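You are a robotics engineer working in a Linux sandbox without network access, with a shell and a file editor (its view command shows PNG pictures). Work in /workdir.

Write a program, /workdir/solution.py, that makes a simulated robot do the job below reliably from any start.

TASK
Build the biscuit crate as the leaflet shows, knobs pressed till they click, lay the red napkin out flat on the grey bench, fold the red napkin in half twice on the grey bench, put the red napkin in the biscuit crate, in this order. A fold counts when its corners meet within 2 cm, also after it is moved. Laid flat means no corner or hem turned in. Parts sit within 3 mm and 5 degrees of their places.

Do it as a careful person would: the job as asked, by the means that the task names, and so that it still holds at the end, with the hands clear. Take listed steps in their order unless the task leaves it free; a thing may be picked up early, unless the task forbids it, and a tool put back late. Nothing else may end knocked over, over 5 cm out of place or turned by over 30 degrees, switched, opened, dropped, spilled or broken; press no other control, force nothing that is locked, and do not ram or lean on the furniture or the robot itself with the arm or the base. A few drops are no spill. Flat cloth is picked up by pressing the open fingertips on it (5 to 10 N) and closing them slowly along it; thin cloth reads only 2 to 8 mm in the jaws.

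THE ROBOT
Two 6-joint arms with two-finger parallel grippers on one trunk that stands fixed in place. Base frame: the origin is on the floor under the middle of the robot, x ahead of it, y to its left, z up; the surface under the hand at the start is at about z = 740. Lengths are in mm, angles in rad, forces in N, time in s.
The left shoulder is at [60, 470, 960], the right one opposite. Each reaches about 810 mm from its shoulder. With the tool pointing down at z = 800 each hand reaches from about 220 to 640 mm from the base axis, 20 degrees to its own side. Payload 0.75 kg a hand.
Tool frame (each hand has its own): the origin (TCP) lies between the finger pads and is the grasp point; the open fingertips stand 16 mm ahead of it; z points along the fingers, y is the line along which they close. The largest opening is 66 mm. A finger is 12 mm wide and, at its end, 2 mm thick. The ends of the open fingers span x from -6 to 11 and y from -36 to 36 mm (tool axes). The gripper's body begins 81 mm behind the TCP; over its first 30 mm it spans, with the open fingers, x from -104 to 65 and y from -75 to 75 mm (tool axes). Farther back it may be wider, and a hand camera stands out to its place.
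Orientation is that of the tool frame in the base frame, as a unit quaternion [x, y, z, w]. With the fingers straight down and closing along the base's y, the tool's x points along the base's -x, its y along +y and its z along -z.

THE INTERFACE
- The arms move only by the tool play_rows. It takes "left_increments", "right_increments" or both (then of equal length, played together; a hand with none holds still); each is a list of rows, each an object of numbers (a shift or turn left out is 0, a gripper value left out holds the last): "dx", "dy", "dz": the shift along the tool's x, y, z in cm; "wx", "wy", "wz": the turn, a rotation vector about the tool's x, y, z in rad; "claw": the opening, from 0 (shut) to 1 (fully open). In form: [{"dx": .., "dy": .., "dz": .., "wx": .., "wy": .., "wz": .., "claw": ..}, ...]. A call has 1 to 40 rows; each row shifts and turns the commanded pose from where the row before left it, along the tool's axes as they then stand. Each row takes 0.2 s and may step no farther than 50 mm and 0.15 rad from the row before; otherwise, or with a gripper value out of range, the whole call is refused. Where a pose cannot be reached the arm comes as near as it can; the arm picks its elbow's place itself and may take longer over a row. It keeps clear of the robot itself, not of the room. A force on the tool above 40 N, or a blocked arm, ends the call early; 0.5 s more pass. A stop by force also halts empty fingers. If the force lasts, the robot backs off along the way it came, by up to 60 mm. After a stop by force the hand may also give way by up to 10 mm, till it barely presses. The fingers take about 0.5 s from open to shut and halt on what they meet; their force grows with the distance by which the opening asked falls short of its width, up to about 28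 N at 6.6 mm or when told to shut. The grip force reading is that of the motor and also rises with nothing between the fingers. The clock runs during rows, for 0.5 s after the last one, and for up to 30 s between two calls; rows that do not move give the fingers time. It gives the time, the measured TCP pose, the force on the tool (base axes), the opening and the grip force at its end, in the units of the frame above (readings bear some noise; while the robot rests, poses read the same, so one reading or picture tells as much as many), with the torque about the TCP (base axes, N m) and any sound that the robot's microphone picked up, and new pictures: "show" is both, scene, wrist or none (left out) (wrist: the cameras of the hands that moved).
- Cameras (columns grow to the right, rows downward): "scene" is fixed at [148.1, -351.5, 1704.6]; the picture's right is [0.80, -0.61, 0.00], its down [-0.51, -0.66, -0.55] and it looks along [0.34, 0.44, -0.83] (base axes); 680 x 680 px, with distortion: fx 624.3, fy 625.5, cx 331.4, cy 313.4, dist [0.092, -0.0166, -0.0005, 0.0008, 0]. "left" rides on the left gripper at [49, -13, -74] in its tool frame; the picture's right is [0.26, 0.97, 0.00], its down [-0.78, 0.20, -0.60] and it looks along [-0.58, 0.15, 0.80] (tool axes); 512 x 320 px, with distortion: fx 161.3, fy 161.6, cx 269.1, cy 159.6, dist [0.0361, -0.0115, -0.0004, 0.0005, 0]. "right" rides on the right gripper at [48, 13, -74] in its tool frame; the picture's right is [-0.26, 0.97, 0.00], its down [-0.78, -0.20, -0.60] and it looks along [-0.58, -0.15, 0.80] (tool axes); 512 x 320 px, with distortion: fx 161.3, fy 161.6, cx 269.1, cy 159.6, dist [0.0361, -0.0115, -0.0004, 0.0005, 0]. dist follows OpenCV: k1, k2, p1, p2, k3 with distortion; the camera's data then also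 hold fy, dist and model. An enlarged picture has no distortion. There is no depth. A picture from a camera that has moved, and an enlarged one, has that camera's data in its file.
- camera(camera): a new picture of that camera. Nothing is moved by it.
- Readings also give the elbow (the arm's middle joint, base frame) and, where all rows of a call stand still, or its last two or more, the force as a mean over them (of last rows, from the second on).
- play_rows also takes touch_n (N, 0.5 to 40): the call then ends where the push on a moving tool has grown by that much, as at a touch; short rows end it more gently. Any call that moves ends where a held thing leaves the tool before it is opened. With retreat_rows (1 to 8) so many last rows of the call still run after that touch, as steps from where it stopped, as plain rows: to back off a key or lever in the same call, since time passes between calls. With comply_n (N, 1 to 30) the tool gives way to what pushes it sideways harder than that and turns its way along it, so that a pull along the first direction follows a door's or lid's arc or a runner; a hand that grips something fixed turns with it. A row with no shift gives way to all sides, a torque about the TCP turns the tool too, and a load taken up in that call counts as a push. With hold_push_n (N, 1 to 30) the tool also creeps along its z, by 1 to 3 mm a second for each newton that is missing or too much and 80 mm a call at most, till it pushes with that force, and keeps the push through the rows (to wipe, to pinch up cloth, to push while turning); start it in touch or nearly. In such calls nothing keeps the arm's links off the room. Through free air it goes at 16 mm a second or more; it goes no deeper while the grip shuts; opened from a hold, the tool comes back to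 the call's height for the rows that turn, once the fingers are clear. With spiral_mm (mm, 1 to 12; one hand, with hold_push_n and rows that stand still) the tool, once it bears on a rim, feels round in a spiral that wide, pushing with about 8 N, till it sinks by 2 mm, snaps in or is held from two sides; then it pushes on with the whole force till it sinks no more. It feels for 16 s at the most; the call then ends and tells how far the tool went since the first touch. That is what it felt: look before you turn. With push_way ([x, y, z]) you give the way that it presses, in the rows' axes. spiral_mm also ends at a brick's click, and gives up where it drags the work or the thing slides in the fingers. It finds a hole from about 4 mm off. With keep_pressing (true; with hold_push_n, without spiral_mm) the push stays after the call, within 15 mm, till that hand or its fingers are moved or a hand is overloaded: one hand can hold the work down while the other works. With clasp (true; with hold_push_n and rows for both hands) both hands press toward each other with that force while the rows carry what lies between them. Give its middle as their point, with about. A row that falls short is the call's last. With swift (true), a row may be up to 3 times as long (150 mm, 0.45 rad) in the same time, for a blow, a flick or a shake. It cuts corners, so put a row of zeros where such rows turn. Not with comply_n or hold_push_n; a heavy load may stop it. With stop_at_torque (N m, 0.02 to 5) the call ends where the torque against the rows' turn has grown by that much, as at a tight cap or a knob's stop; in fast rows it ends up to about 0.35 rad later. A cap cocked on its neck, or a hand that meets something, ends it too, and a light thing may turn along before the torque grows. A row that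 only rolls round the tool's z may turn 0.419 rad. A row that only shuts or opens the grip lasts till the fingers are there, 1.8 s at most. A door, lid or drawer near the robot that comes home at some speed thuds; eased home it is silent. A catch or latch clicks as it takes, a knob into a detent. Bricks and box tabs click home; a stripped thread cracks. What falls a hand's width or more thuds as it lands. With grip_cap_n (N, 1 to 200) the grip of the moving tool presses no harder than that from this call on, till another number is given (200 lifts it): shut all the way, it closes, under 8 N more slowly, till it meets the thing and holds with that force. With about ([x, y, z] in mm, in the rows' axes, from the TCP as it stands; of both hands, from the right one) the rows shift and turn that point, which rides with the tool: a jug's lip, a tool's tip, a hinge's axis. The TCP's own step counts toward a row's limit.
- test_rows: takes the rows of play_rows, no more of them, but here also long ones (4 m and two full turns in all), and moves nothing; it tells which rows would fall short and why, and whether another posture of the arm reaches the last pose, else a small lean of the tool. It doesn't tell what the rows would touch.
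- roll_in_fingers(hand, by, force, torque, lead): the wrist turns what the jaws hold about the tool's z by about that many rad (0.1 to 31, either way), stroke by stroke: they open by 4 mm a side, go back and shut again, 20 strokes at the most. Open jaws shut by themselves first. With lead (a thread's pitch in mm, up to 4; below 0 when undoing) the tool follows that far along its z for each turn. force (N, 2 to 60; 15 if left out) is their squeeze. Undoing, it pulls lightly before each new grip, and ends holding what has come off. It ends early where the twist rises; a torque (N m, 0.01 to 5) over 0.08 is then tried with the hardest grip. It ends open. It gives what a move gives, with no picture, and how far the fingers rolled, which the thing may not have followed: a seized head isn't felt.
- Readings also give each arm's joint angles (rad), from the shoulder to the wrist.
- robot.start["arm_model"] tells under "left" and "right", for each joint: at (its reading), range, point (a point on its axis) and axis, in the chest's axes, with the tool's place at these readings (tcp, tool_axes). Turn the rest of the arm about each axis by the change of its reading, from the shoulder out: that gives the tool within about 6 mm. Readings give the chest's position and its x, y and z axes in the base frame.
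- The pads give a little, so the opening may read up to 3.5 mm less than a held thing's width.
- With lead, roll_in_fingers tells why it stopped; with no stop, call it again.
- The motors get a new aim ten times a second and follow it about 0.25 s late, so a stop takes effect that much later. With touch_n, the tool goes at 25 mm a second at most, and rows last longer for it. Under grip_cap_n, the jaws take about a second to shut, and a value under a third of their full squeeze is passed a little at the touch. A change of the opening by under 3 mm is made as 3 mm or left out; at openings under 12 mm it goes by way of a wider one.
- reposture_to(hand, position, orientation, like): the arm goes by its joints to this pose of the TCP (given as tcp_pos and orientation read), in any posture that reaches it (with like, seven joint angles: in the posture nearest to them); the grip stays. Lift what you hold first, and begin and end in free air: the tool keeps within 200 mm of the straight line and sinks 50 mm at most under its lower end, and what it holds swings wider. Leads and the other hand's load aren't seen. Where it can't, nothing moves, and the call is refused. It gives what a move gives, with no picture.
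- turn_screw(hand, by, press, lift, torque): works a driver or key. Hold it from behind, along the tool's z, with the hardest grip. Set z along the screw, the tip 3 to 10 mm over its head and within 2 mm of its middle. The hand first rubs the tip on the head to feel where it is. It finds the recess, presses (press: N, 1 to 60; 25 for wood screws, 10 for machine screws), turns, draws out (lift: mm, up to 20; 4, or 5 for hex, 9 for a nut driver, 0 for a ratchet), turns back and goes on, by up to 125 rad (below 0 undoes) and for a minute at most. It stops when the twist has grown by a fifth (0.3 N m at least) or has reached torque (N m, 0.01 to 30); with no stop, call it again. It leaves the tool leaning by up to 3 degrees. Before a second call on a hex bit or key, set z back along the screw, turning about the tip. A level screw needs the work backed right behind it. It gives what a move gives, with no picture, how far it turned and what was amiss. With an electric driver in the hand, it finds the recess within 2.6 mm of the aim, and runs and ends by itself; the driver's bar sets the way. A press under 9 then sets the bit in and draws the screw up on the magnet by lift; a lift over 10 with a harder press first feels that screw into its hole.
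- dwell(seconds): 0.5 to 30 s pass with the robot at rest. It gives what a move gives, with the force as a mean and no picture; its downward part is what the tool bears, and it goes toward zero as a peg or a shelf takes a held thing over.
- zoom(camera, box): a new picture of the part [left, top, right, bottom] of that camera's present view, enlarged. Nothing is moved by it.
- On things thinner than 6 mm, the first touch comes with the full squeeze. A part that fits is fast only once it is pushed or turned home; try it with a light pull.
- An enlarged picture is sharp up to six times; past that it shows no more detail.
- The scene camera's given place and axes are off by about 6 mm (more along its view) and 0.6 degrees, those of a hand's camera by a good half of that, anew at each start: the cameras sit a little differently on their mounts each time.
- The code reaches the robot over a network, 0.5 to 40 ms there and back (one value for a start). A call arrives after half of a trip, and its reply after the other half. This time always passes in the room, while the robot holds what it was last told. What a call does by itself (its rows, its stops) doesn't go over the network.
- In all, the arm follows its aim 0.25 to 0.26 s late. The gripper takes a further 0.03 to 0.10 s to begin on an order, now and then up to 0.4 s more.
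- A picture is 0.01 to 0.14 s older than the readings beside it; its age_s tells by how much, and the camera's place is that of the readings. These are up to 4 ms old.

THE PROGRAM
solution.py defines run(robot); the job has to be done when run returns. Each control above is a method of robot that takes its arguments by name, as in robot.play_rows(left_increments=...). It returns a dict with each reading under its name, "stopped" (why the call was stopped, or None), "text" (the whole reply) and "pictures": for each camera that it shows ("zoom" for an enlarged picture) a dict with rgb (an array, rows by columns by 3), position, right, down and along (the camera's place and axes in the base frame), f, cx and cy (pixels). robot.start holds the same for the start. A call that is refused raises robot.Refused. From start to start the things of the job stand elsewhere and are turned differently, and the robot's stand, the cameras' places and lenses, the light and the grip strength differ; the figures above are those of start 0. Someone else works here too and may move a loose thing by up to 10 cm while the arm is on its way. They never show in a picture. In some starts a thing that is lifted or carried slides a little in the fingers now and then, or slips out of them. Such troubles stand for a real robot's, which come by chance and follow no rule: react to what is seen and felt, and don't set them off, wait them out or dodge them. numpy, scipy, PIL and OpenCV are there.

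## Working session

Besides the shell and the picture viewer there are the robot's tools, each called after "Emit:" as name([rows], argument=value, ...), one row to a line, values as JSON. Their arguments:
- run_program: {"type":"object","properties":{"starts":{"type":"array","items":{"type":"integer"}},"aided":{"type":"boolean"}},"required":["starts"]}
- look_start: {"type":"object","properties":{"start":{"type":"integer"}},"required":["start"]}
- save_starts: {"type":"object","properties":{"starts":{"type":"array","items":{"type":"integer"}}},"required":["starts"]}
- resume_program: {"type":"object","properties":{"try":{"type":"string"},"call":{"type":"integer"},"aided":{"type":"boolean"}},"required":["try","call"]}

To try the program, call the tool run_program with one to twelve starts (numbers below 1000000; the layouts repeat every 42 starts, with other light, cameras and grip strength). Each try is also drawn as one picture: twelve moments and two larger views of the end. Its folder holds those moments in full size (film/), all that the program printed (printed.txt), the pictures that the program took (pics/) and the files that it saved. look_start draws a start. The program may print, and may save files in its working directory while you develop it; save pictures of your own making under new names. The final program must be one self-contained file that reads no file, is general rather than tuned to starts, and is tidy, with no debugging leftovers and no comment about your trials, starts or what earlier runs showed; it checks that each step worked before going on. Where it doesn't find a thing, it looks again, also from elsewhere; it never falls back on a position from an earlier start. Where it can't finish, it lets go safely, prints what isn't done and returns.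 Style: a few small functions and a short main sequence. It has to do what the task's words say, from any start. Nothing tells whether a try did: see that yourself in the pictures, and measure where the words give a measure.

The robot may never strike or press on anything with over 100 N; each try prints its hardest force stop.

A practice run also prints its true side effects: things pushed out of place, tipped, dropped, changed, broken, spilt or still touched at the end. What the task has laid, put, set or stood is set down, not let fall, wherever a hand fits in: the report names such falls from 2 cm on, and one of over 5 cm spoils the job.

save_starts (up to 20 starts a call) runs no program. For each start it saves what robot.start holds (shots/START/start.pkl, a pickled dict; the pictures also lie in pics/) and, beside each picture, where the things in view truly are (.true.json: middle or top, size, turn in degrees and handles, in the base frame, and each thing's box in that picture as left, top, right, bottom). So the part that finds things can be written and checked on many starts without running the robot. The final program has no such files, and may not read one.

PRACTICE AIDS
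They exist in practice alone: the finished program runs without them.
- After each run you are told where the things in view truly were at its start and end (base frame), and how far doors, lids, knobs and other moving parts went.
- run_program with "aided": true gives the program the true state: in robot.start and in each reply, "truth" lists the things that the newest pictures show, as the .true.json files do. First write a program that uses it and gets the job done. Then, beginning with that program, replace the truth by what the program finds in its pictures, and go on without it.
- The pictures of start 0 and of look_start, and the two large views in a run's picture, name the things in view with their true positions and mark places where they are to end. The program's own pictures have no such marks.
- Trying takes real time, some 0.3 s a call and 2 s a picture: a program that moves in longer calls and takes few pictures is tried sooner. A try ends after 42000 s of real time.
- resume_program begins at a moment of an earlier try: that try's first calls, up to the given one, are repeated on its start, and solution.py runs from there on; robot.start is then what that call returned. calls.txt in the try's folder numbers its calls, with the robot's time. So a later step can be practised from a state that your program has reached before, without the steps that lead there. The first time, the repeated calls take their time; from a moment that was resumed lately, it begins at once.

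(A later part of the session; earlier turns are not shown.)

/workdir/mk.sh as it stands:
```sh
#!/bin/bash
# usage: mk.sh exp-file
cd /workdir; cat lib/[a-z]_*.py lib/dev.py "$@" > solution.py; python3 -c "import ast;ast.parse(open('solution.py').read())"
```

View /workdir/tmp/m.jpg

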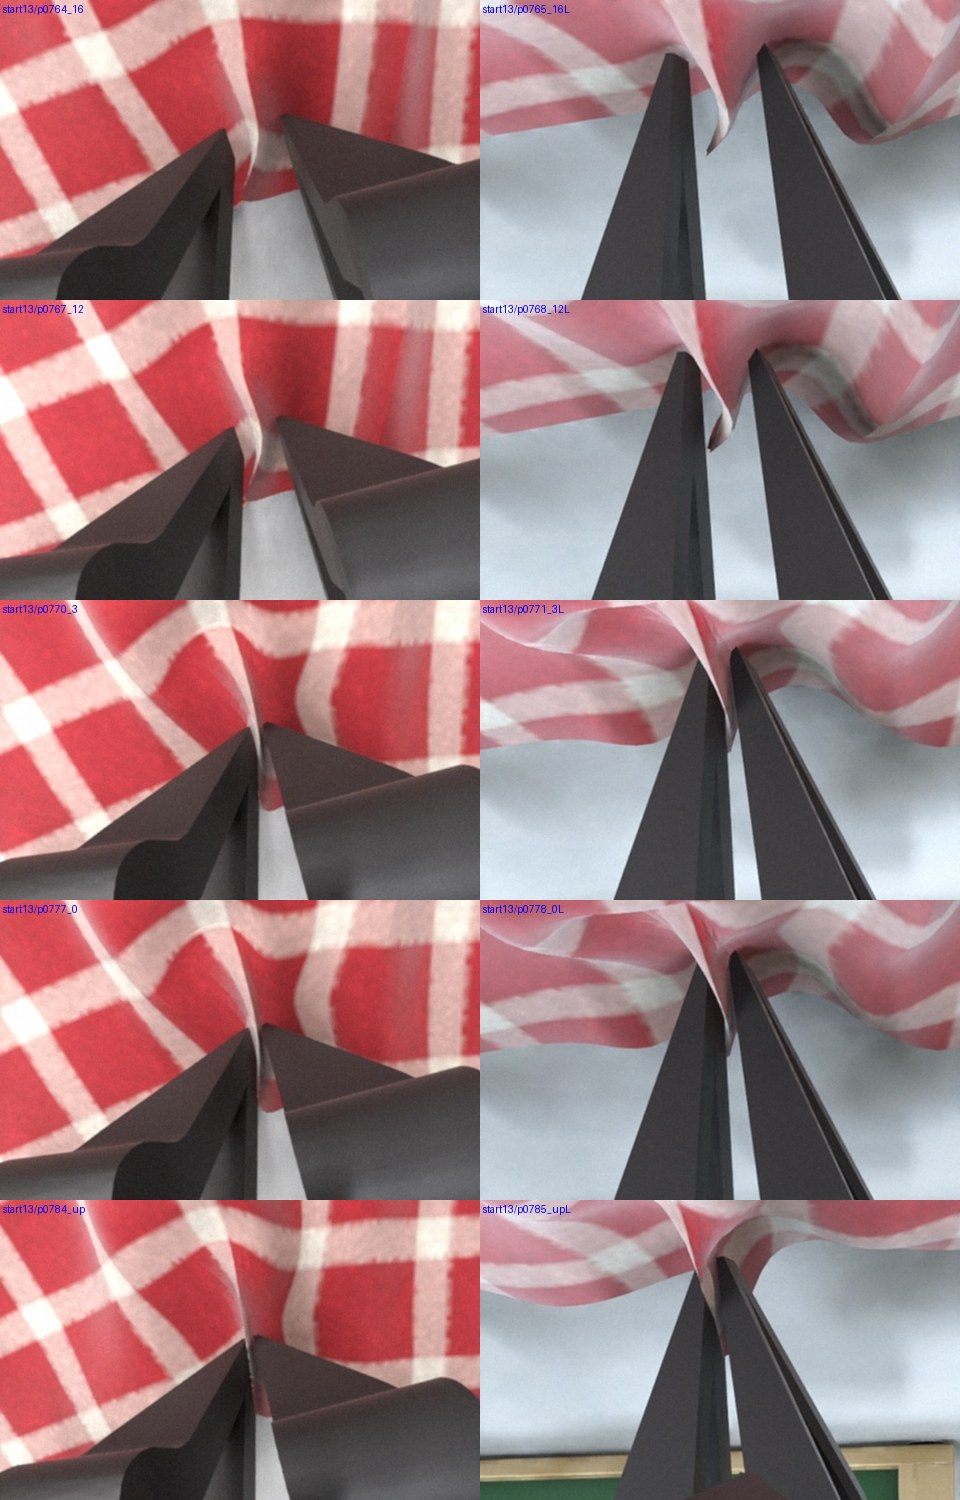

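```bash
cd /workdir; wc -l lib/*.py; cat lib/m_hold.py lib/o_fold.py
```

```text
    81 lib/a_geom.py
    38 lib/base0.py
    84 lib/c_eye.py
    65 lib/d_shape.py
   122 lib/dev.py
   178 lib/e_fit.py
    35 lib/f_parts.py
   297 lib/g_arm.py
   105 lib/h_cell.py
    30 lib/i_find.py
   273 lib/j_crate.py
   333 lib/k_knobs.py
   188 lib/l_napkin.py
   304 lib/m_hold.py
   224 lib/n_flat.py
   201 lib/o_fold.py
    86 lib/p_main.py
  2644 total


# ---------------------------------------------------------------- holding the napkin
# A stance is a tool pose as six numbers that can be blended: the place of the fingertips,
# the hand's lean (a level rotation vector) and its turn about the upright (degrees).

TIPS = frame([3.75, 0, TIP])             # the middle of the fingers' ends, in the tool's frame
HOVER = BENCH + 115
BRINK = 256.0                            # fingertips are set down beyond this, clear of the bench's edge
LEANS = np.arange(-0.72, 0.73, 0.08)
DEPTH = 30.0                             # how much of a single hem a hand takes
GRIPS = {1: 2.0, 2: 2.3, 4: 3.0}         # the opening that holds so many layers without creasing them


def side_of(arm):
    return 1 if arm.side == "left" else -1


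def tipped(toward, angle):
    """The lean that takes the hand's body toward a level direction."""
    return angle * np.cross(Z, toward)[:2]


def posed(stance):
    return frame(stance[:3], rotation([*stance[3:5], 0]) @ pointing_down(stance[5])) @ inv(TIPS)


def within_roll(arm, point, yaw, limit=180):
    """The turn about the upright as the wrist has to reach it, with the hand at a point."""
    waist = heading(point - arm.shoulder)
    return waist + np.clip(wrap(yaw - waist), -limit, limit)


def stance_of(arm):
    axes, point = arm.goal[:3, :3], (arm.goal @ TIPS)[:3, 3]
    lean = unit(np.cross(-Z, axes[:, 2])) * np.arccos(np.clip(-axes[2, 2], -1, 1))
    return np.r_[point, lean[:2], within_roll(arm, point, heading(-rotation(-lean) @ axes[:, 0]))]


def moved(stance, by):
    return stance + np.r_[by, 0, 0, 0]


def eased(arm, stance):
    """The stance with the hand leaning back toward its shoulder as far as the arm needs."""
    def effort(tilt):
        q = arm.posture(posed(stance + tilt * back))
        return np.inf if q is None else strain(q) + 3 * tilt ** 2
    back = np.r_[0, 0, 0, np.cross(level(heading(stance[:3] - arm.shoulder)), Z)]
    return stance + min(np.arange(0, 1.4, 0.06), key=effort) * back


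def holding(arm, point, inward, lean=(0, 0)):
    """A stance with the fingertips at a point and the inner finger toward a heading."""
    return eased(arm, np.r_[point, lean, within_roll(arm, np.array(point), inward - 90 * arm.inner, 160)])


def at_height(arm, height):
    now = stance_of(arm)
    return eased(arm, moved(now, (BENCH + height - now[2]) * Z))


def unblocked(arms):
    """After a stop: cloth that shifts in the fingers is no reason to break off, but anything else is."""
    arm = next(iter(arms))
    if "left the tool" not in arm.stopped:
        raise Failed("a hand has met something")
    return arm


def glide(routes, step=14.0, rest=1, width=None, **options):
    """Takes one or both hands through their stances, in step with each other."""
    paths = {arm: [stance_of(arm)] for arm in routes}
    for stops in zip(*routes.values()):
        changes = [np.abs(stop - path[-1]) for stop, path in zip(stops, paths.values())]
        count = 1 + int(max(max(np.linalg.norm(d[:3]) / step, np.hypot(*d[3:5]) / 0.08, d[5] / 6) for d in changes))
        for stop, path in zip(stops, paths.values()):
            path += list(np.linspace(path[-1], stop, count + 1)[1:])
    paths = {arm: [posed(s) for s in path[1:] + path[-1:] * rest] for arm, path in paths.items()}
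    while not play(paths, width, **options):
        arm = unblocked(paths)
        done = np.argmin([np.linalg.norm(gap(arm.pose, T)[:3]) for T in paths[arm]])
        paths = {arm: path[done:] for arm, path in paths.items()}


def bear(arms, force):
    """Has the fingertips, which rest on something, press on it with this force."""
    aims = {}
    for arm in arms:
        start, arm.goal = arm.aim, shifted(arm.goal, (arm.pose[2, 3] - arm.goal[2, 3]) * Z)
        arm.aims([arm.goal], False)
        step = gap(start, arm.leaning(-force * Z))
        aims[arm] = [nudged(start, k * step) for k in (0, 0.25, 0.5, 0.75, 1, 1)]
    send({arm: [arm.goal] for arm in arms}, aims)


def come_near(stances, width):
    glide({arm: [moved(stance, 12 * Z)] for arm, stance in stances.items()}, width=width)
    for arm in stances:
        arm.settle()


def touch(stances):
    """Sets the fingertips down afresh, wherever they stand."""
    glide({arm: [moved(stance_of(arm), max(stance[2] + 7 - stance_of(arm)[2], 0) * Z), moved(stance, 7 * Z), moved(stance, -5 * Z)]
           for arm, stance in stances.items()}, 3, 2)


def lift_off(arms, height, **options):
    for arm in arms:
        arm.trim = np.zeros(6)
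    glide({arm: [moved(stance_of(arm), k ** 1.6 * height * Z) for k in np.linspace(0.2, 1, 6)] for arm in arms}, rest=0, **options)


def back_off(arms, height=100):
    glide({arm: [at_height(arm, max(height, stance_of(arm)[2] - BENCH))] for arm in arms}, 20, 0)


def footing(cell, arm, spot, inward, opening, inners=(1, -1), leans=LEANS, floor=0.0):
    """The easiest way to set both fingertips on the bench round a spot, in line with a heading:
    its cost, the stance, and which finger is ahead."""
    hand, ways = hand_points(opening), [(np.inf, None, 0)]
    for inner, lean in itertools.product(inners, leans if spot[0] - abs(level(inward)[0]) * opening / 2 > BRINK else ()):
        stance = np.r_[spot[:2], BENCH + floor + 2 + 5 * abs(lean), lean * level(inward)[:2], within_roll(arm, spot, inward - 90 * inner)]
        cost = 4 * lean ** 2 + column(arm, posed(stance), HOVER)[0]
        clear = all(between_hands(shifted(posed(stance), up * Z), cell.other(arm).goal) > 8 for up in (0, 55, 115))
        if cost < ways[-1][0] and clear and cell.room_over(apply(posed(stance), hand[hand[:, 2] < -5])) > 8:
            ways.append((cost, stance, inner))
    return ways[-1]


def tilted(arm, stance, slope):
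    """The stance with the inner fingertip raised and the outer one lowered."""
    return stance + np.r_[0, 0, 0, tipped(-arm.inner * level(stance[5] + 90), slope), 0]


def tip_height(arm, finger):
    """How high the inner (1) or the outer (-1) fingertip is."""
    return apply(arm.pose @ TIPS, finger * arm.inner * (arm.width / 2 + 1) * Y)[2]


def straddle(stances, opening, layers):
    """Presses the outer fingertip of each hand on the bench and the inner one on the cloth, having felt how high each is.
    Gives how much higher the inner one is set."""
    come_near(stances, opening)
    touch({arm: tilted(arm, stance, (3 + 0.7 * layers) / opening) for arm, stance in stances.items()})
    bench = {arm: tip_height(arm, -1) for arm in stances}
    stances = {arm: moved(stance, (bench[arm] - BENCH) * Z) for arm, stance in stances.items()}
    touch({arm: tilted(arm, stance, (0.7 * layers - 2.5) / opening) for arm, stance in stances.items()})
    rises = {arm: np.clip(tip_height(arm, 1) - bench[arm] + (0.7 if layers == 1 else -0.25), 0, 7) for arm in stances}
    touch({arm: tilted(arm, stance, rises[arm] / opening) for arm, stance in stances.items()})
    bear(stances, {1: 6, 2: P.get('pin2', 14), 4: P.get('pin4', 10)}[layers])
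    log('  straddle', *[np.array([bench[a] - BENCH, rises[a] - 0.7, tip_height(a, -1) - bench[a], tip_height(a, 1) - bench[a]]) for a in stances])
    return rises


def set_jaws(arms, width, only=None):
    """Works the fingers, or only those of some hands, while the hands stay as they are.
    Cloth that shifts in the fingers may stop this and end the hands' push, which is then given again."""
    goals, aims = {arm: [arm.goal] for arm in arms}, {arm: arm.aim for arm in arms}
    hold = lambda rows, jaws: send(goals, {arm: [arm.aim] + [aims[arm]] * rows for arm in arms}, width, jaws, grip_cap_n=200)
    jaws = list(only or arms)
    for _ in range(3):
        if not jaws or hold(1, jaws):
            return
        log('   jaws stopped', width, [arm.width for arm in arms])
        hold(2, [])
        jaws = [arm for arm in jaws if abs(arm.width - max(width, 2)) > 3]


def gather(rises, opening, layers):
    """Nearly shuts each hand with both fingertips kept down, while it drifts toward the inner one."""
    starts = {arm: (tilted(arm, stance_of(arm), -rise / opening), arm.trim) for arm, rise in rises.items()}
    drift, narrowest, last = (0.25, 0.55 * opening, 14) if layers == 1 else (0.5, 10, 7)
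    pose = lambda arm, w: posed(moved(tilted(arm, starts[arm][0], rises[arm] / max(w, narrowest)),
                                      (opening - w) * drift * arm.inner * level(starts[arm][0][5] + 90)))
    for _ in range(4):
        widths = np.r_[np.arange(max(arm.width for arm in rises) - 4, last + 2, -4), last]
        for arm in rises:
            arm.trim = starts[arm][1]
        if play({arm: [pose(arm, w) for w in widths] for arm in rises}, widths, False, grip_cap_n=200) or "force" in arm.stopped:
            return


def clamp(arms, width):
    """Shuts the hands on the cloth. A fold that stands across the jaws is let loose once, so that it tips over."""
    set_jaws(arms, width)
    log('  clamp', [(arm.width, arm.squeeze) for arm in arms])
    for arm in arms:
        if arm.width > max(width, 2) + 4:
            log('  JAM', arm.side, arm.width)
            set_jaws(arms, min(arm.width + 5, OPENING), [arm])
            set_jaws(arms, width, [arm])


def nip(stances, opening, layers):
    """Presses the open fingertips on the cloth and shuts them slowly, so that a ridge rises between them."""
    come_near(stances, opening)
    touch(stances)
    bear(stances, 6)
    for width in np.arange(opening - 4, 12, -4):
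        set_jaws(stances, width)
    clamp(stances, GRIPS[layers])
    w = [arm.width for arm in stances] #D
    lift_off(stances, 30, grip_cap_n=2 + 3 * layers)
    log('  PINCHED', w, [arm.width for arm in stances], [arm.squeeze for arm in stances])


def scoop(cell, hems, depth=DEPTH, layers=1, inners=None, leans=None):
    """Takes the napkin by a place on its edge for each hand (given with the heading into the cloth): one finger pins it,
    the other slides in over the bench and pushes the edge up against the first. False if an edge is not there."""
    opening = min(depth + 16, OPENING)

    def plan(arm, point, inners):
        inward = hems[arm][1]
        spot = point + (depth + 1 - opening / 2) * level(inward)
        cost, stance, arm.inner = footing(cell, arm, spot, inward, opening, inners, leans[arm] if leans else LEANS)
        log('  plan', arm.side, cost, stance, arm.inner)
        return stance

    stances = {arm: plan(arm, hems[arm][0], [inners[arm]] if inners else (1, -1)) for arm in hems}
    if any(stance is None for stance in stances.values()):
        return False
    for arm, stance in stances.items():
        swing_over(arm, posed(stance), HOVER)
    glide({arm: [moved(stance, 55 * Z)] for arm, stance in stances.items()}, 20, 2, OPENING)
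    edges = {arm: look_with(cell, arm, hem[0], 60).edge(*hem) for arm, hem in hems.items()}
    log('  edges', *hems.values(), *edges.values())
    stances = {arm: None if edge is None else plan(arm, edge, [arm.inner]) for arm, edge in edges.items()}
    if any(stance is None for stance in stances.values()):
        back_off(hems)
        return False
    gather(straddle(stances, opening, layers), opening, layers)
    peek(hems, 'g', 28)
    clamp(hems, GRIPS[layers])
    w = [arm.width for arm in hems] #D
    lift_off(hems, 24, grip_cap_n=2 + 3 * layers)
    log('  SCOOPED', depth, w, [arm.width for arm in hems], [arm.squeeze for arm in hems])
    peek(hems, 'up')
    return True


def pluck(cell, arm, spot, floor=0.0):
    """Pinches the napkin up from above. False if the hand cannot get there."""
    ways = (footing(cell, arm, spot, inward, 34, floor=floor) for inward in cell.chance.uniform(0, 180, 4))
    _, stance, arm.inner = min(ways, key=lambda way: way[0])
    if stance is None:
        return False
    swing_over(arm, posed(stance), HOVER + 10 * floor)
    nip({arm: stance}, 34, 1)
    return True


def got_hold(*arms):
    """Whether each of the hands feels cloth between its fingers. If not, they let go."""
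    if all(arm.squeeze > 0.25 for arm in arms):
        return True
    let_go(*arms)
    return False


def let_go(*arms):
    """Opens the hands just over the bench, so that what they hold springs out flat."""
    if any(stance_of(arm)[2] > BENCH + 45 for arm in arms):
        glide({arm: [at_height(arm, 28)] for arm in arms}, 10)
    any(play({arm: [arm.goal] * 3 for arm in arms}, 60, grip_cap_n=200) for _ in range(2))
    back_off(arms)


def roll_out(arms, ahead, far, opening=50.0, clear=100):
    """Opens the hands low over the bench while the rear finger goes on toward a heading and tips the held hem over."""
    shares, paths = np.array([0.1, 0.25, 0.45, 0.7, 1, 1]), {}
    widths = 5 + (opening - 5) * np.minimum(1.5 * shares, 1)
    for arm in arms:
        front = arm.goal[:3, 1] * (arm.goal[:3, 1] @ level(ahead)) * [1, 1, 0]
        paths[arm] = [posed(eased(arm, moved(stance_of(arm), k * (far * level(ahead) + 6 * Z) + w / 2 * front))) for k, w in zip(shares, widths)]
    while not play(paths, widths, grip_cap_n=200):
        unblocked(arms)
        paths, widths = {arm: path[-3:] for arm, path in paths.items()}, widths[-3:]
    back_off(arms, clear)


def slide(routes):
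    """Sets the shut fingertips of one or both hands on the napkin, and draws it along through their stances."""
    for arm, route in routes.items():
        swing_over(arm, posed(route[0]), HOVER)
    firsts = {arm: route[0] for arm, route in routes.items()}
    come_near(firsts, 0)
    touch(firsts)
    bear(routes, 1.5)
    glide({arm: [moved(stance, (stance_of(arm)[2] - route[0][2]) * Z) for stance in route[1:]] for arm, route in routes.items()}, 7)
    lift_off(routes, 40)
    back_off(routes)


def stroke(stances, hover=HOVER):
    """Smooths corners down, given a stance on the tip of each: the shut fingertips come out along the diagonal and sink on to the tip."""
    at = lambda arm, back, up: moved(stances[arm], back * arm.inner * level(stances[arm][5] + 90) + up * Z)
    for arm in stances:
        swing_over(arm, posed(at(arm, 42, 0)), hover)
    come_near({arm: at(arm, 42, 0) for arm in stances}, 0)
    glide({arm: [at(arm, back, up) for back, up in ((42, 6), (22, 4), (8, 1), (4, -2))] for arm in stances}, 5)
    lift_off(stances, 40)
    back_off(stances, hover - BENCH)


# ---------------------------------------------------------------- folding the napkin and putting it in

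STRIP_AT = frame(MIDDLE + 5 * X, turn(Z, 90))      # x points from the hems to the crease
TIP_AT = np.array([490, -115, BENCH + 1])          # where the right hand can stand upright on the folded napkin's loose corner
CRATE_ASIDE = frame([378, -402, BENCH], turn(Z, -3))


def neat(look, layers):
    """Whether the napkin lies as one rectangle of the size that so many layers make, with the squares of its top layer in their rows."""
    places = look.squares(0.42)
    if len(places) < 8:
        return False
    corners = look.box()
    excess = np.sort(np.linalg.norm(corners - np.roll(corners, 1, axis=0), axis=1)) - SIDE / np.array([2, 2, layers / 2, layers / 2])
    numbers, steps = grid_of(places)
    bends = places - numbers @ steps
    regular = len(np.unique(numbers[np.linalg.norm(bends - np.median(bends, axis=0), axis=1) < 9], axis=0))
    log('NEAT', layers, excess, 'squares', len(places), 'regular', regular, np.sort(np.linalg.norm(bends - np.median(bends, axis=0), axis=1))[-6:])
    if ORACLE[0] is not None: return ORACLE[0] #D
    return regular >= 64 / layers - 2 and np.all(excess > -12) and np.all(excess < [14, 16, 20, 26])


def laid_corners(cell, layers):
    """The corners of the napkin, which has to lie neatly folded."""
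    look = find_napkin(cell, (450, 0), 290)
    gaps(cell.robot, 'laid%d' % layers, layers)
    if not neat(look, layers):
        raise Failed("the napkin is not neatly folded")
    return look.box()


def pinch_middle(cell, corners):
    """Pinches up a ridge across the middle of the flat napkin, with a hand at each end of it. False if the hands get no hold."""
    ends, stances = np.array([corners[2:].mean(0), corners[:2].mean(0)]), {}
    across = unit(ends[0] - ends[1])
    for arm, end in zip(cell.arms, ends):
        side = side_of(arm)
        _, stances[arm], arm.inner = footing(cell, arm, end - 20 * side * across, heading(across) - 90, 44, [side], -side * np.arange(0.1, 0.65, 0.1))
        if stances[arm] is None:
            raise Failed("the napkin is out of reach")
        swing_over(arm, posed(stances[arm]), HOVER)
    nip(stances, 44, 2)
    gaps(cell.robot, 'pinched')
    return got_hold(*stances)


def lay_double(cell):
    """Lifts the ridge till both halves hang side by side in front of the bench, and draws them on to it over the edge."""
    starts = {arm: stance_of(arm) for arm in cell.arms}
    span = np.linalg.norm(np.subtract(*starts.values())[:2])
    lean = lambda arm, k: tipped(side_of(arm) * Y, 0.1) + tipped(X, 0.5 * k)
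    route = lambda *stops: {arm: [holding(arm, [x, side_of(arm) * span / 2, BENCH + up], 0, lean(arm, k)) for x, up, k in stops] for arm in starts}
    glide({arm: [moved(start, 140 * Z)] for arm, start in starts.items()}, 12, 0)
    glide(route((330, 200, 0), (210, 200, 0)), 16, 4)
    gaps(cell.robot, 'hung')
    glide(route((210, 110, 0), (255, 70, 0), (330, 40, 0.4), (420, 24, 1), (440, 17, 1)), 11, 2)
    gaps(cell.robot, 'down')
    peek(cell.arms, 'down')
    glide({arm: [moved(stance_of(arm), [8, 0, 3])] for arm in cell.arms}, 3, 2, 24, grip_cap_n=200)
    glide({arm: [eased(arm, moved(stance_of(arm), [22, 0, up])) for up in (18, 90)] for arm in cell.arms}, 10)
    gaps(cell.robot, 'out')


def fold_once(cell):
    if not any(pinch_middle(cell, lay_flat(cell)) for _ in range(4)):
        raise Failed("the napkin is not folded")
    lay_double(cell)


def strip_pose(corners):
    sides = corners - np.roll(corners, 1, axis=0)
    return frame(corners.mean(0), turn(Z, wrap(heading(max(sides, key=np.linalg.norm)) + 45, 180) + 45))


def turn_strip(cell, start):
    """Turns the once folded napkin on the bench till one of its ends is toward the robot and its crease is on the left."""
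    poses = [nudged(start, np.repeat([min(2 * k, 1), k], 3) * gap(start, STRIP_AT)) @ np.diag([1, 1 + 0.02 * k, 1, 1]) for k in np.linspace(0, 1, 11)]
    slide({arm: [eased(arm, np.r_[apply(T, spot)[:2], BENCH + 3, tipped(side_of(arm) * Y, 0.28), yaw + heading(T[:, 0])]) for T in poses]
           for arm, spot, yaw in ((cell.left, (30, 120, 0), -45), (cell.right, (0, -110, 0), -90))})


def turn_over(cell, corners):
    """Takes the near end of the once folded napkin with both hands, and lays it on the far end. False if the hands get no hold."""
    inward, inset = heading(corners[1:3].mean(0) - corners.mean(0)), 26 * unit(corners[3] - corners[0])
    ends = {cell.left: corners[[3, 2]] - inset, cell.right: corners[:2] + inset}
    if not scoop(cell, {arm: (end[0], inward) for arm, end in ends.items()}, DEPTH, 2, {arm: -side_of(arm) for arm in ends},
                 {arm: -side_of(arm) * np.arange(0.3, 0.65, 0.1) for arm in ends}) or not got_hold(*ends):
        return False
    gaps(cell.robot, 'scooped')
    route = lambda *stops: {arm: [holding(arm, far + along * level(inward) + up * Z, inward, tipped(side_of(arm) * Y, 0.3)) for along, up in stops]
                            for arm, (_, far) in ends.items()}
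    glide(route((-290, 50), (-235, 95), (-165, 115)), 10)
    gaps(cell.robot, 'apex')
    peek(ends, 'apex', 90)
    glide(route((-100, 80), (-50, 35), (-30, 20)), 10, 2)
    gaps(cell.robot, 'down')
    peek(ends, 'down')
    roll_out(cell.arms, inward, 24, 32)
    gaps(cell.robot, 'out')
    return True


def fold_again(cell):
    for _ in range(7):
        corners = laid_corners(cell, 2)
        log('strip', deg(gap(STRIP_AT, strip_pose(corners))))
        if np.any(np.abs(gap(STRIP_AT, strip_pose(corners))[[0, 1, 5]]) > [10, 24, 0.09]):
            turn_strip(cell, strip_pose(corners))
        elif turn_over(cell, corners):
            return
    raise Failed("the napkin is not folded twice")


def draw_near(arm, corners, by):
    """Slides the folded napkin over the bench by its leading corner."""
    lead = max(corners, key=lambda corner: corner @ by)
    spot = lead + 42 * unit(corners.mean(0) - lead) + 3 * Z
    slide({arm: [holding(arm, spot + k * by, heading(lead - arm.shoulder) + 90 * arm.inner) for k in np.linspace(0, 1, 5)]})


def lift_folded(cell, corners):
    """Lifts the folded napkin with the right hand by the corner where its four corners meet. False if a layer stays behind."""
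    arm, tip, inward = cell.right, corners[1], heading(corners[3] - corners[1])
    if not (scoop(cell, {arm: (tip, inward)}, 50, 4, {arm: 1}, {arm: [0]}) and got_hold(arm)):
        return False
    gaps(cell.robot, 'scooped')
    start = stance_of(arm)[:3]
    route = lambda *stops: {arm: [holding(arm, start + along * level(inward) + up * Z, inward) for along, up in stops]}
    glide(route((14, 30)), 8, 2)
    look, behind = look_with(cell, arm, tip, 60), patch(frame(tip + 20 * level(inward), turn(Z, inward)), 7)
    gaps(cell.robot, 'peeled')
    log('BEHIND', float(sample(look.dye, behind).mean()), float(sample(look.free, behind).mean()))
    if sample(look.dye, behind).mean() > 0.3:
        glide(route((0, -2)), 8, 2)
        roll_out([arm], inward + 180, 8, 44)
        return False
    glide(route((25, 60), (110, 180), (120, 290)))
    return True


def take_folded(cell):
    for _ in range(6):
        corners = laid_corners(cell, 4)
        by = TIP_AT - corners[1]
        if np.linalg.norm(by) > 50:
            draw_near(cell.right, corners, by)
        elif lift_folded(cell, corners):
            return
    raise Failed("the folded napkin is not taken up")


def put_in(cell):
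    """Lays the hanging napkin down from one corner of the crate toward the opposite one."""
    arm = cell.right
    inward = lambda: heading(cell.base.T[:, 0]) + 135
    route = lambda *stops: {arm: [holding(arm, cell.base.T[:3, 3] + along * level(inward()) + (FLOOR + up) * Z, inward()) for along, up in stops]}
    take_folded(cell)
    gaps(cell.robot, 'hang')
    glide(route((60, 325)))
    watch_from(cell, 100)
    find_crate(cell)
    glide(route((60, 325), (85, 220)), 14, 3)
    glide(route((85, 190), (50, 140), (5, 88), (-36, 46), (-56, 22)), 8, 2)
    gaps(cell.robot, 'laid', cam='right')
    peek([arm], 'laid', 70)
    roll_out([arm], inward() + 180, 8, 44, 180)
    park(cell.left)


def look_in_crate(cell):
    back_off([cell.right], 180)
    return look_over(cell, cell.right, cell.base.T[:3, 3], 140, FLOOR + 3)


def tidy_in_crate(cell):
    """Strokes down the corners by which the napkin was held, and checks that it is still neatly folded."""
    arm, look = cell.right, look_in_crate(cell)
    gaps(cell.robot, 'in', 4, 'right')
    if look.area > 0.15 * SIDE ** 2:
        neat(look, 4) #D
        tip = apply(cell.base.T, np.clip(apply(inv(cell.base.T), look.box()[1]), -72, 72)) + (FLOOR + 3) * Z
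        stroke({arm: holding(arm, tip, heading(cell.base.T[:, 0]) + 135)}, BENCH + 180)
        look = look_in_crate(cell)
        gaps(cell.robot, 'stroked', 4, 'right')
    if not neat(look, 4):
        raise Failed("the napkin does not lie folded in the crate")


def take_out(cell):
    """Sees to it that the napkin is not in the crate."""
    for _ in range(6):
        look = look_in_crate(cell)
        inside = look.points[np.abs(apply(inv(cell.base.T), look.points)[:, :2]).max(1) < 110]
        if len(inside) * DOT ** 2 < 0.03 * SIDE ** 2:
            return
        spot = 0.6 * cell.base.T[:3, 3] + 0.4 * cell.chance.choice(inside)
        if pluck(cell, cell.right, spot, FLOOR + 2) and got_hold(cell.right):
            trail(cell.right, (320, 150), (500, -150))
            let_go(cell.right)
```

```bash
cd /workdir; cat lib/p_main.py; cat exp/d_g.py; cat exp/w3.py; cat exp/full.py; cat lib/dev.py
```

```text
# ---------------------------------------------------------------- the job

def free_hands(cell):
    """Sets down whatever the hands hold, and takes them clear."""
    room_over = relief(cell.things)
    for arm in cell.arms:
        for elsewhere in (False, True):
            with contextlib.suppress(Failed, cell.robot.Refused):
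                if 1 < arm.width < 27 and arm.squeeze > 0.25:
                    if elsewhere:
                        arm.swing(frame([400, 330 * side_of(arm), CARRY + 25], pointing_down()))
                    spare = room_over(apply(arm.goal, hand_points(arm.width))) - 26
                    glide({arm: [at_height(arm, stance_of(arm)[2] - BENCH - max(spare, 0))]}, 10)
                break
        with contextlib.suppress(Failed, cell.robot.Refused):
            any(arm.play([arm.goal] * 3, max(arm.width, 36), grip_cap_n=200) for _ in range(2))
            back_off([arm], 170)
    for arm in cell.arms:
        with contextlib.suppress(Failed, cell.robot.Refused):
            park(arm)


def persist(cell, step, tries, undo=None):
    """Does a step. After a failure it frees the hands, undoes what is in the way, and begins the step anew."""
    for attempt in range(tries):
        try:
            if attempt and undo:
                undo(cell)
            return step(cell)
        except (Failed, cell.robot.Refused) as reason:
            log('RETRY', step.__name__, reason)
            if attempt == tries - 1 or not cell.has_time():
                raise
            free_hands(cell)


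def build_crate(cell):
    parts = survey(cell)
    for arm in cell.arms:
        calibrate(cell, arm, cell.base)
        park(arm)
    persist(cell, put_aside, 3)
    move_crate(cell, cell.left, CRATE_AT, 9)
    if len(cell.right.sightings) < 4:    # the base stood too far from that arm
        watch_from(cell, 100)
        find_crate(cell)
        park(cell.left)
        calibrate(cell, cell.right, cell.base)
    build_walls(cell, parts)
    checkpoint(cell, 'walls')
    persist(cell, fit_knobs, 3)


def make_room(cell):
    """Moves the crate from between the hands to the right."""
    put_aside(cell)
    if cell.base.T[1, 3] > CRATE_AT[1, 3]:
        keep_in_reach(cell)
    move_crate(cell, cell.right, CRATE_ASIDE, 13)


def stow_napkin(cell):
    fold_once(cell)
    checkpoint(cell, 'once')
    fold_again(cell)
    checkpoint(cell, 'twice')
    put_in(cell)
    tidy_in_crate(cell)


def run(robot):
    robot = Spy(robot) #D
    cell = Cell(robot)
    try:
        build_crate(cell)
        checkpoint(cell, 'built')
        persist(cell, make_room, 3)
        checkpoint(cell, 'room')
        persist(cell, stow_napkin, 30, take_out)
        log('DONE')
    except (Failed, robot.Refused) as reason:
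        print(f"Not done: {reason}.")
        log('FAILED', reason)
    free_hands(cell)
PEEK[0] = P.get('peek', False)
corners = laid_corners(cell, 2)
inward = heading(corners[1:3].mean(0) - corners.mean(0)); u = unit(corners[3] - corners[0])
ends = {L: corners[[3, 2]] - P.get('sideL', 26) * u, R: corners[:2] + P.get('sideR', 26) * u}
depth = P.get('depth', 30); opening = depth + P.get('spare', 16)
def plan(arm, point):
    _, stance, arm.inner = footing(cell, arm, point + (depth + 1 - opening / 2) * level(inward), inward, opening, [-side_of(arm)], -side_of(arm) * np.array(P.get('leans', {}).get(arm.side, [0.3, 0.4, 0.5])))
    log('plan', stance); return stance
stances = {arm: plan(arm, ends[arm][0]) for arm in ends}
for arm, stance in stances.items(): swing_over(arm, posed(stance), HOVER)
glide({arm: [moved(stance, 55 * Z)] for arm, stance in stances.items()}, 20, 2, OPENING)
stances = {arm: plan(arm, look_with(cell, arm, ends[arm][0], 60).edge(ends[arm][0], inward)) for arm in ends}
P['pin2'] = P.get('pin', 14)
rises = straddle(stances, opening, 2)
starts = {arm: (tilted(arm, stance_of(arm), -rise / opening), arm.trim) for arm, rise in rises.items()}
def drift(w): return (opening - w) * P.get('drift', 0.5) + min(opening - w, 12) / 12 * P.get('lead', 0)
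pose = lambda arm, w: posed(moved(tilted(arm, starts[arm][0], rises[arm] / max(w, 10)), drift(w) * arm.inner * level(starts[arm][0][5] + 90)))
def tell(tag):
    tips = [apply(R.pose @ TIPS, k * R.inner * (R.width / 2 + 1) * Y) for k in (-1, 1)]
    log('TRACE', tag, R.width, 'outer', tips[0], 'inner', tips[1], R.force.round()); nap(robot, tag)
tell('open')
for stop in P.get('stops', [7]):
    for _ in range(4):
        now = max(a.width for a in ends)
        widths = np.r_[np.arange(now - 4, stop + 2, -4), stop]
        for arm in rises: arm.trim = starts[arm][1]
        if play({arm: [pose(arm, w) for w in widths] for arm in rises}, widths, False, grip_cap_n=200) or 'force' in R.stopped: break
    tell('w%d' % stop); peek([R], 'w', 28)
clamp(ends, GRIPS[2]); tell('shut')
lift_off(ends, 24, grip_cap_n=8)
gaps(robot, 'scooped'); peek(ends, 'up')
route = lambda *stops: {arm: [holding(arm, far + along * level(inward) + up * Z, inward, tipped(side_of(arm) * Y, 0.3)) for along, up in stops] for arm, (_, far) in ends.items()}
glide(route((-290, 50), (-235, 95), (-165, 115)), 10)
gaps(robot, 'apex')
glide(route(*P.get('way', [(-100, 80), (-50, 35), (-30, 20)])), 10, 2)
gaps(robot, 'down'); peek(ends, 'down')
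roll_out(cell.arms, inward, *P.get('roll', (24, 32)))
gaps(robot, 'out')
checkpoint(cell, 'twice')
if P.get('look'):
    look = look_over(cell, R, corners[1] - 80 * X, 120); snap(R, corners[1] - 80 * X, 'side', 110)


def run(robot):
    robot = Spy(robot); next_params()
    cell = restore(robot, '/workdir/runs/' + P['from'], P.get('call')); L, R = cell.arms
    cell.room_over = relief(cell.things)
    try:
        exec(open("/workdir/exp/" + P["do"]).read(), {**globals(), **locals()})
    except Failed as e:
        log('FAILED', e); print('FAILED', e)


PATIENCE = 1900.0; P['oracle'] = 24; PEEK[0] = False
_build, _peek = build_crate, peek
def build_crate(cell):
    P['way'] = 'AB'[int(sum(cell.robot.start['left_tcp_pos']) * 10) % 2]
    try: _build(cell)
    except (Failed, cell.robot.Refused) as e:
        log('BUILD FAILED', e); print('BUILD FAILED', e); free_hands(cell)
_fold = fold
def fold(cell, layers):
    PEEK[0] = True
    try: _fold(cell, layers)
    finally: PEEK[0] = False
_put = put_in
def put_in(cell):
    PEEK[0] = True; P['way'] = 'A' if P['way'] == 'B' else 'B'; log('WAY', P['way'])
    try: _put(cell)
    finally: PEEK[0] = False
    log('STOWED'); print('stowed', CLOCK)
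    if CLOCK[0] < PATIENCE - 400: raise Failed('once more')


import time, pickle, os
np.set_printoptions(precision=1, suppress=True, linewidth=200)
LOG = open('log.txt', 'w')
CLOCK = [0.0, 0]; SEEN = {}
def log(*a):
    print('%4.0f #%d' % tuple(CLOCK), *['%.2f' % x if isinstance(x, float) else x for x in a], file=LOG); LOG.flush()
class Spy:
    def __init__(s, robot): s.r = robot; s.start = robot.start; s.Refused = robot.Refused
    def __getattr__(s, n):
        f = getattr(s.r, n)
        def g(**k):
            CLOCK[1] += 1
            r = f(**k)
            if 'clock' in r: CLOCK[0] = r['clock']
            if P.get('jaws') and 'left_width' in r: log('      jaws', n, {a: b for a, b in k.items() if 'incr' not in a and n == 'play_rows'}, [np.round([row['claw'] * 66 for row in v if 'claw' in row][-2:], 1).tolist() for a, v in k.items() if 'incr' in a], r['left_width'], r['left_grasp_force'], '|', r['right_width'], r['right_grasp_force'])
            for name in {t['name'] for t in r.get('truth', [])}:
                for c in [np.array(t['centre']) for t in r['truth'] if t['name'] == name and 'centre' in t and 'napkin' not in name]:
                    old = SEEN.setdefault(name, [])
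                    if all(np.linalg.norm(c - o) > 12 for o in old):
                        old.append(c)
                        if c[2] < 800 and CLOCK[1] > 8: log('   TRUTH', name, c)
            if r.get('stopped'): log('   STOP', n, r['stopped'][:150])
            for l in r.get('text', '').split('\n'):
                if 'out of reach' in l: log('   SHORT', l[:200])
            for l in r.get('text', '').split('\n'):
                if 'sound' in l or 'hear' in l: log('   SOUND', l[:150])
            return r
        return g
def rep(a, tag=''):
    g = gap(a.goal, a.pose)
    log(tag, a.side[0], 'p', a.pose[:3, 3], 'err', g[:3], np.degrees(g[3:]), 'F', a.force, 'w', a.width)
def truths(robot, cam='scene'):
    return robot.camera(camera=cam).get('truth', [])
def truth(robot, name, cam='scene'):
    return [t for t in truths(robot, cam) if t['name'] == name]
def true_frame(t,z=740,dyaw=90):
    return frame([*t['centre'][:2],z],turn(Z,t['yaw']+dyaw))
def deg(g): return np.r_[g[:3], np.degrees(g[3:])]
def draw(name, views, things, others=()):
    ims=[]
    for pic, eye in views:
        im = pic.rgb.copy()
        for t in things:
            pts,px,n,free=visible_edges(t,list(things)+[o for o in others if o not in things],pic,eye.T,False)
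            for p,f in zip(px,free):
                x,y=p.astype(int); im[y:y+2,x:x+2]=(0,255,255) if f else (0,0,255)
        k=400/im.shape[0]
        ims.append(cv2.resize(im,None,fx=k,fy=k,interpolation=cv2.INTER_AREA if k<1 else cv2.INTER_CUBIC))
    cv2.imwrite('v%04d_%s.jpg' % (CLOCK[1], name), np.hstack(ims)[..., ::-1])
def checkpoint(cell, name):
    import copy
    r = cell.robot
    for o in (cell, cell.scene, *cell.arms, *[a.camera for a in cell.arms]): o.robot = None
    shapes = {id(globals()[n]): n for n in ('BASE', 'RAIL', 'RED', 'CREAM', 'GREEN', 'KNOB', 'RACK')}
    state = dict(call=CLOCK[1], scene_eye=cell.scene_eye, things=[(t.T, shapes[id(t.shape)], cell.built.get(t)) for t in cell.things],
                 arms=[{k: v for k, v in a.__dict__.items() if k not in ('camera', 'robot', 'holding')} for a in cell.arms], start=r.start)
    for o in (cell, cell.scene, *cell.arms, *[a.camera for a in cell.arms]): o.robot = r
    pickle.dump(state, open('%s%d.pkl' % (name, CLOCK[1]), 'wb')); log('CHECKPOINT', name)
def restore(robot, path, call=None):
    state = pickle.load(open(path, 'rb')); now = robot.start
    robot.start = state['start']; CLOCK[1] = call or state['call']
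    cell = Cell(robot); cell.scene_eye = state['scene_eye']
    for a, d in zip(cell.arms, state['arms']): a.__dict__.update(d)
    if call:
        now = robot.dwell(seconds=0.5)
        for a in cell.arms:
            a.read(now); a.goal, a.q, a.aim, a.at, a.trim = a.pose, a.joints, a.told(a.joints), a.joints, np.zeros(6)
    for T, n, place in state['things']:
        t = Guess(T, globals()[n]); cell.things.append(t)
        if place is not None: cell.built[t] = place
        if n == 'BASE': cell.base = t
        if n == 'RACK': cell.rack = t
    return cell
def draw_look(look, middle, half, name='look', marks=()):
    h = half * 1.15; n = 330 if half > 120 else 200
    xs = middle[0] + np.linspace(h, -h, n); ys = middle[1] + np.linspace(h, -h, n)
    P = np.stack(np.broadcast_arrays(xs[:, None], ys[None, :], 741.), -1)
    im = cv2.remap(look.picture.rgb, (look.picture.project(P, look.eye) - 0.5).astype(np.float32), None, cv2.INTER_LINEAR)
    px = lambda p: (int((middle[1] + h - p[1]) * (n - 1) / (2 * h)), int((middle[0] + h - p[0]) * (n - 1) / (2 * h)))
    for T in marks:
        if np.ndim(T) == 1: cv2.circle(im, px(T), 3, (0, 0, 255), 1)
        else:
            for d in (X, Y): cv2.line(im, px(T[:3, 3]), px(apply(T, 30 * d)), (0, 0, 255), 1)
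    cv2.imwrite(('v%04d_%s.jpg' if half > 120 or PEEK[0] else 'h%04d_%s.jpg') % (CLOCK[1], name), im[..., ::-1])
    p = look.picture
    if not marks: pickle.dump(dict(rgb=p.rgb, f=p.f, centre=p.centre, eye=look.eye, white=p.white, middle=middle, half=half), open('v%04d_%s.pkl' % (CLOCK[1], name), 'wb'))
def snap(arm, at, tag, half=55):
    pic = arm.camera.shoot(arm.camera.box_round(np.asarray(at) + block([-half, half], [-half, half], [0, 25]), arm.eye(arm.joints), 0))
    cv2.imwrite('p%04d_%s.jpg' % (CLOCK[1], tag), pic.rgb[..., ::-1])
ORACLE = [None]
def gaps(robot, tag, layers=0, cam='scene'):
    t = nap(robot, tag, cam); ORACLE[0] = None
    if t:
        C = np.array(t['own_corners'])
        g = [round(float(np.linalg.norm(C[i] - C[j]))) for i, j in ((0, 1), (0, 2), (0, 3), (1, 2), (1, 3), (2, 3))]
        log('      gaps', tag, g)
        if layers > 1 and P.get('oracle'): ORACLE[0] = (sorted(g)[1] if layers == 2 else max(g)) <= P['oracle']
def nap(robot, tag='', cam='scene'):
    if 'truth' not in robot.start: return
    r = robot.camera(camera=cam)
    if tag in ('hang2', 'end') or tag[:1] == '!': cv2.imwrite('v%04d_s_%s.jpg' % (CLOCK[1], tag), np.asarray(r['pictures'][cam]['rgb'])[..., ::-1])
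    for t in r.get('truth', []):
        if 'napkin' in t['name']:
            log('   NAP', tag, np.array(t['own_corners']).astype(int).tolist(), t['lies_open'], t['top_z']); return t
PEEK = [False]; P = {}
def peek(arms, tag, half=40):
    if PEEK[0]:
        for a in arms: snap(a, stance_of(a)[:3] - 8 * Z, tag + a.side[0], half); rep(a, '    ' + tag)
def next_params():
    import json
    todo = json.load(open('/workdir/tmp/params.json')); json.dump(todo[1:], open('/workdir/tmp/params.json', 'w'))
    P.update(todo[0]); log('PARAMS', todo[0])
def zoomed(cell, at, tag, half=200):
    pic = cell.scene.shoot(cell.scene.box_round(np.asarray(at) + block([-half, half], [-half, half], [0]), cell.scene_eye, 0))
    cv2.imwrite('p%04d_%s.jpg' % (CLOCK[1], tag), pic.rgb[..., ::-1])
def trace(cell, tag):
    F = cell.base.T @ frame(FLOOR * Z, turn(Z, 45)); arm = cell.right
    t = nap(cell.robot, tag, 'left')
    if t: log('TRACE', apply(inv(F), (arm.pose @ TIPS)[:3, 3]).round(), apply(inv(F), np.array(t['own_corners']))[[3, 0, 1, 2]].round().astype(int).tolist())
    if PEEK[0]: snap(cell.left, apply(F, [60, 0, 60]), tag, 130)
```

```bash
cd /workdir; sed -i 's/glide(route((-290, 50), (-235, 95), (-165, 115)), 10)/glide(route(*P.get("up", [(-290, 50), (-235, 95), (-165, 115)])), 10)/' exp/d_g.py
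echo '[{"from":"135_start13/once758.pkl","call":777,"do":"d_g.py","oracle":70,"depth":48,"peek":true,"up":[[-275,45],[-230,85],[-168,105]],"way":[[-110,75],[-68,35],[-50,20]],"roll":[34,44],"look":true}]' > tmp/params.json; ./mk.sh exp/w3.py; cat tmp/rel.py tmp/pt.py
```

```text
import re,numpy as np,sys,glob,os
np.set_printoptions(precision=0,suppress=True,linewidth=200)
for d in sys.argv[1:] or [max(glob.glob('runs/*/'),key=os.path.getmtime)]:
  print(d)
  for l in open(d+'/log.txt'):
    m=re.search(r'NAP (\w+) (\[\[.*\]\])',l)
    if m and m.group(1) not in ('way',):
        C=np.array(eval(m.group(2)),float)
        A=np.array([[1,-1,0],[1,1,0],[0,0,2**.5]])/2**.5
        print(m.group(1).ljust(8), C[3], [ (A@(C[i]-C[3])).round().astype(int).tolist() for i in (0,1,2)], round(max(np.linalg.norm(a-b) for a in C for b in C)))
    elif re.search('TRACE|SCOOPED|clamp|JAM|FAILED|NEAT|PINCHED|STOP|straddle',l): print(l.rstrip()[:110])
import re,glob,numpy as np,sys
np.set_printoptions(precision=0,suppress=True,linewidth=200)
for d in sys.argv[1:]:
    L=open(d+'/log.txt').read().split('\n')
    for i,l in enumerate(L):
        if 'NAP apex' in l:
            get=lambda tag,rng:next((np.array(eval(re.search(r'(\[\[.*\]\])',L[j]).group(1))) for j in rng if 0<=j<len(L) and 'NAP '+tag in L[j]),None)
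            a=get('laid2',range(i,i-40,-1)); s=get('scooped',range(i,i-12,-1)); o=get('out',range(i,i+16))
            txt=lambda tag:next((L[j][11:].strip() for j in range(i,i-25,-1) if tag in L[j]),'')
            if a is None or o is None or s is None: continue
            near=np.argsort(a[:,0])[:2]; far=np.argsort(a[:,0])[2:]
            near=near[np.argsort(a[near,2])]; far=far[np.argsort(a[far,2])]
            par=re.search(r"PARAMS (.*)",L[0]); 
            print(d[5:],l[:10],'b-t before',a[near[0]]-a[near[1]],'held',s[near[0]]-s[near[1]],'end: 2nd',o[far[1]]-o[far[0]],'3rd',o[near[1]]-o[far[0]],'top',o[near[0]]-o[far[0]],'max',round(max(np.linalg.norm(p-q) for p in o for q in o)), '|',txt('straddle')[8:],txt('clamp'), (re.sub(r"'(from|call|do|oracle)': [^,]*,?",'',par.group(1)) if par else ''))
```

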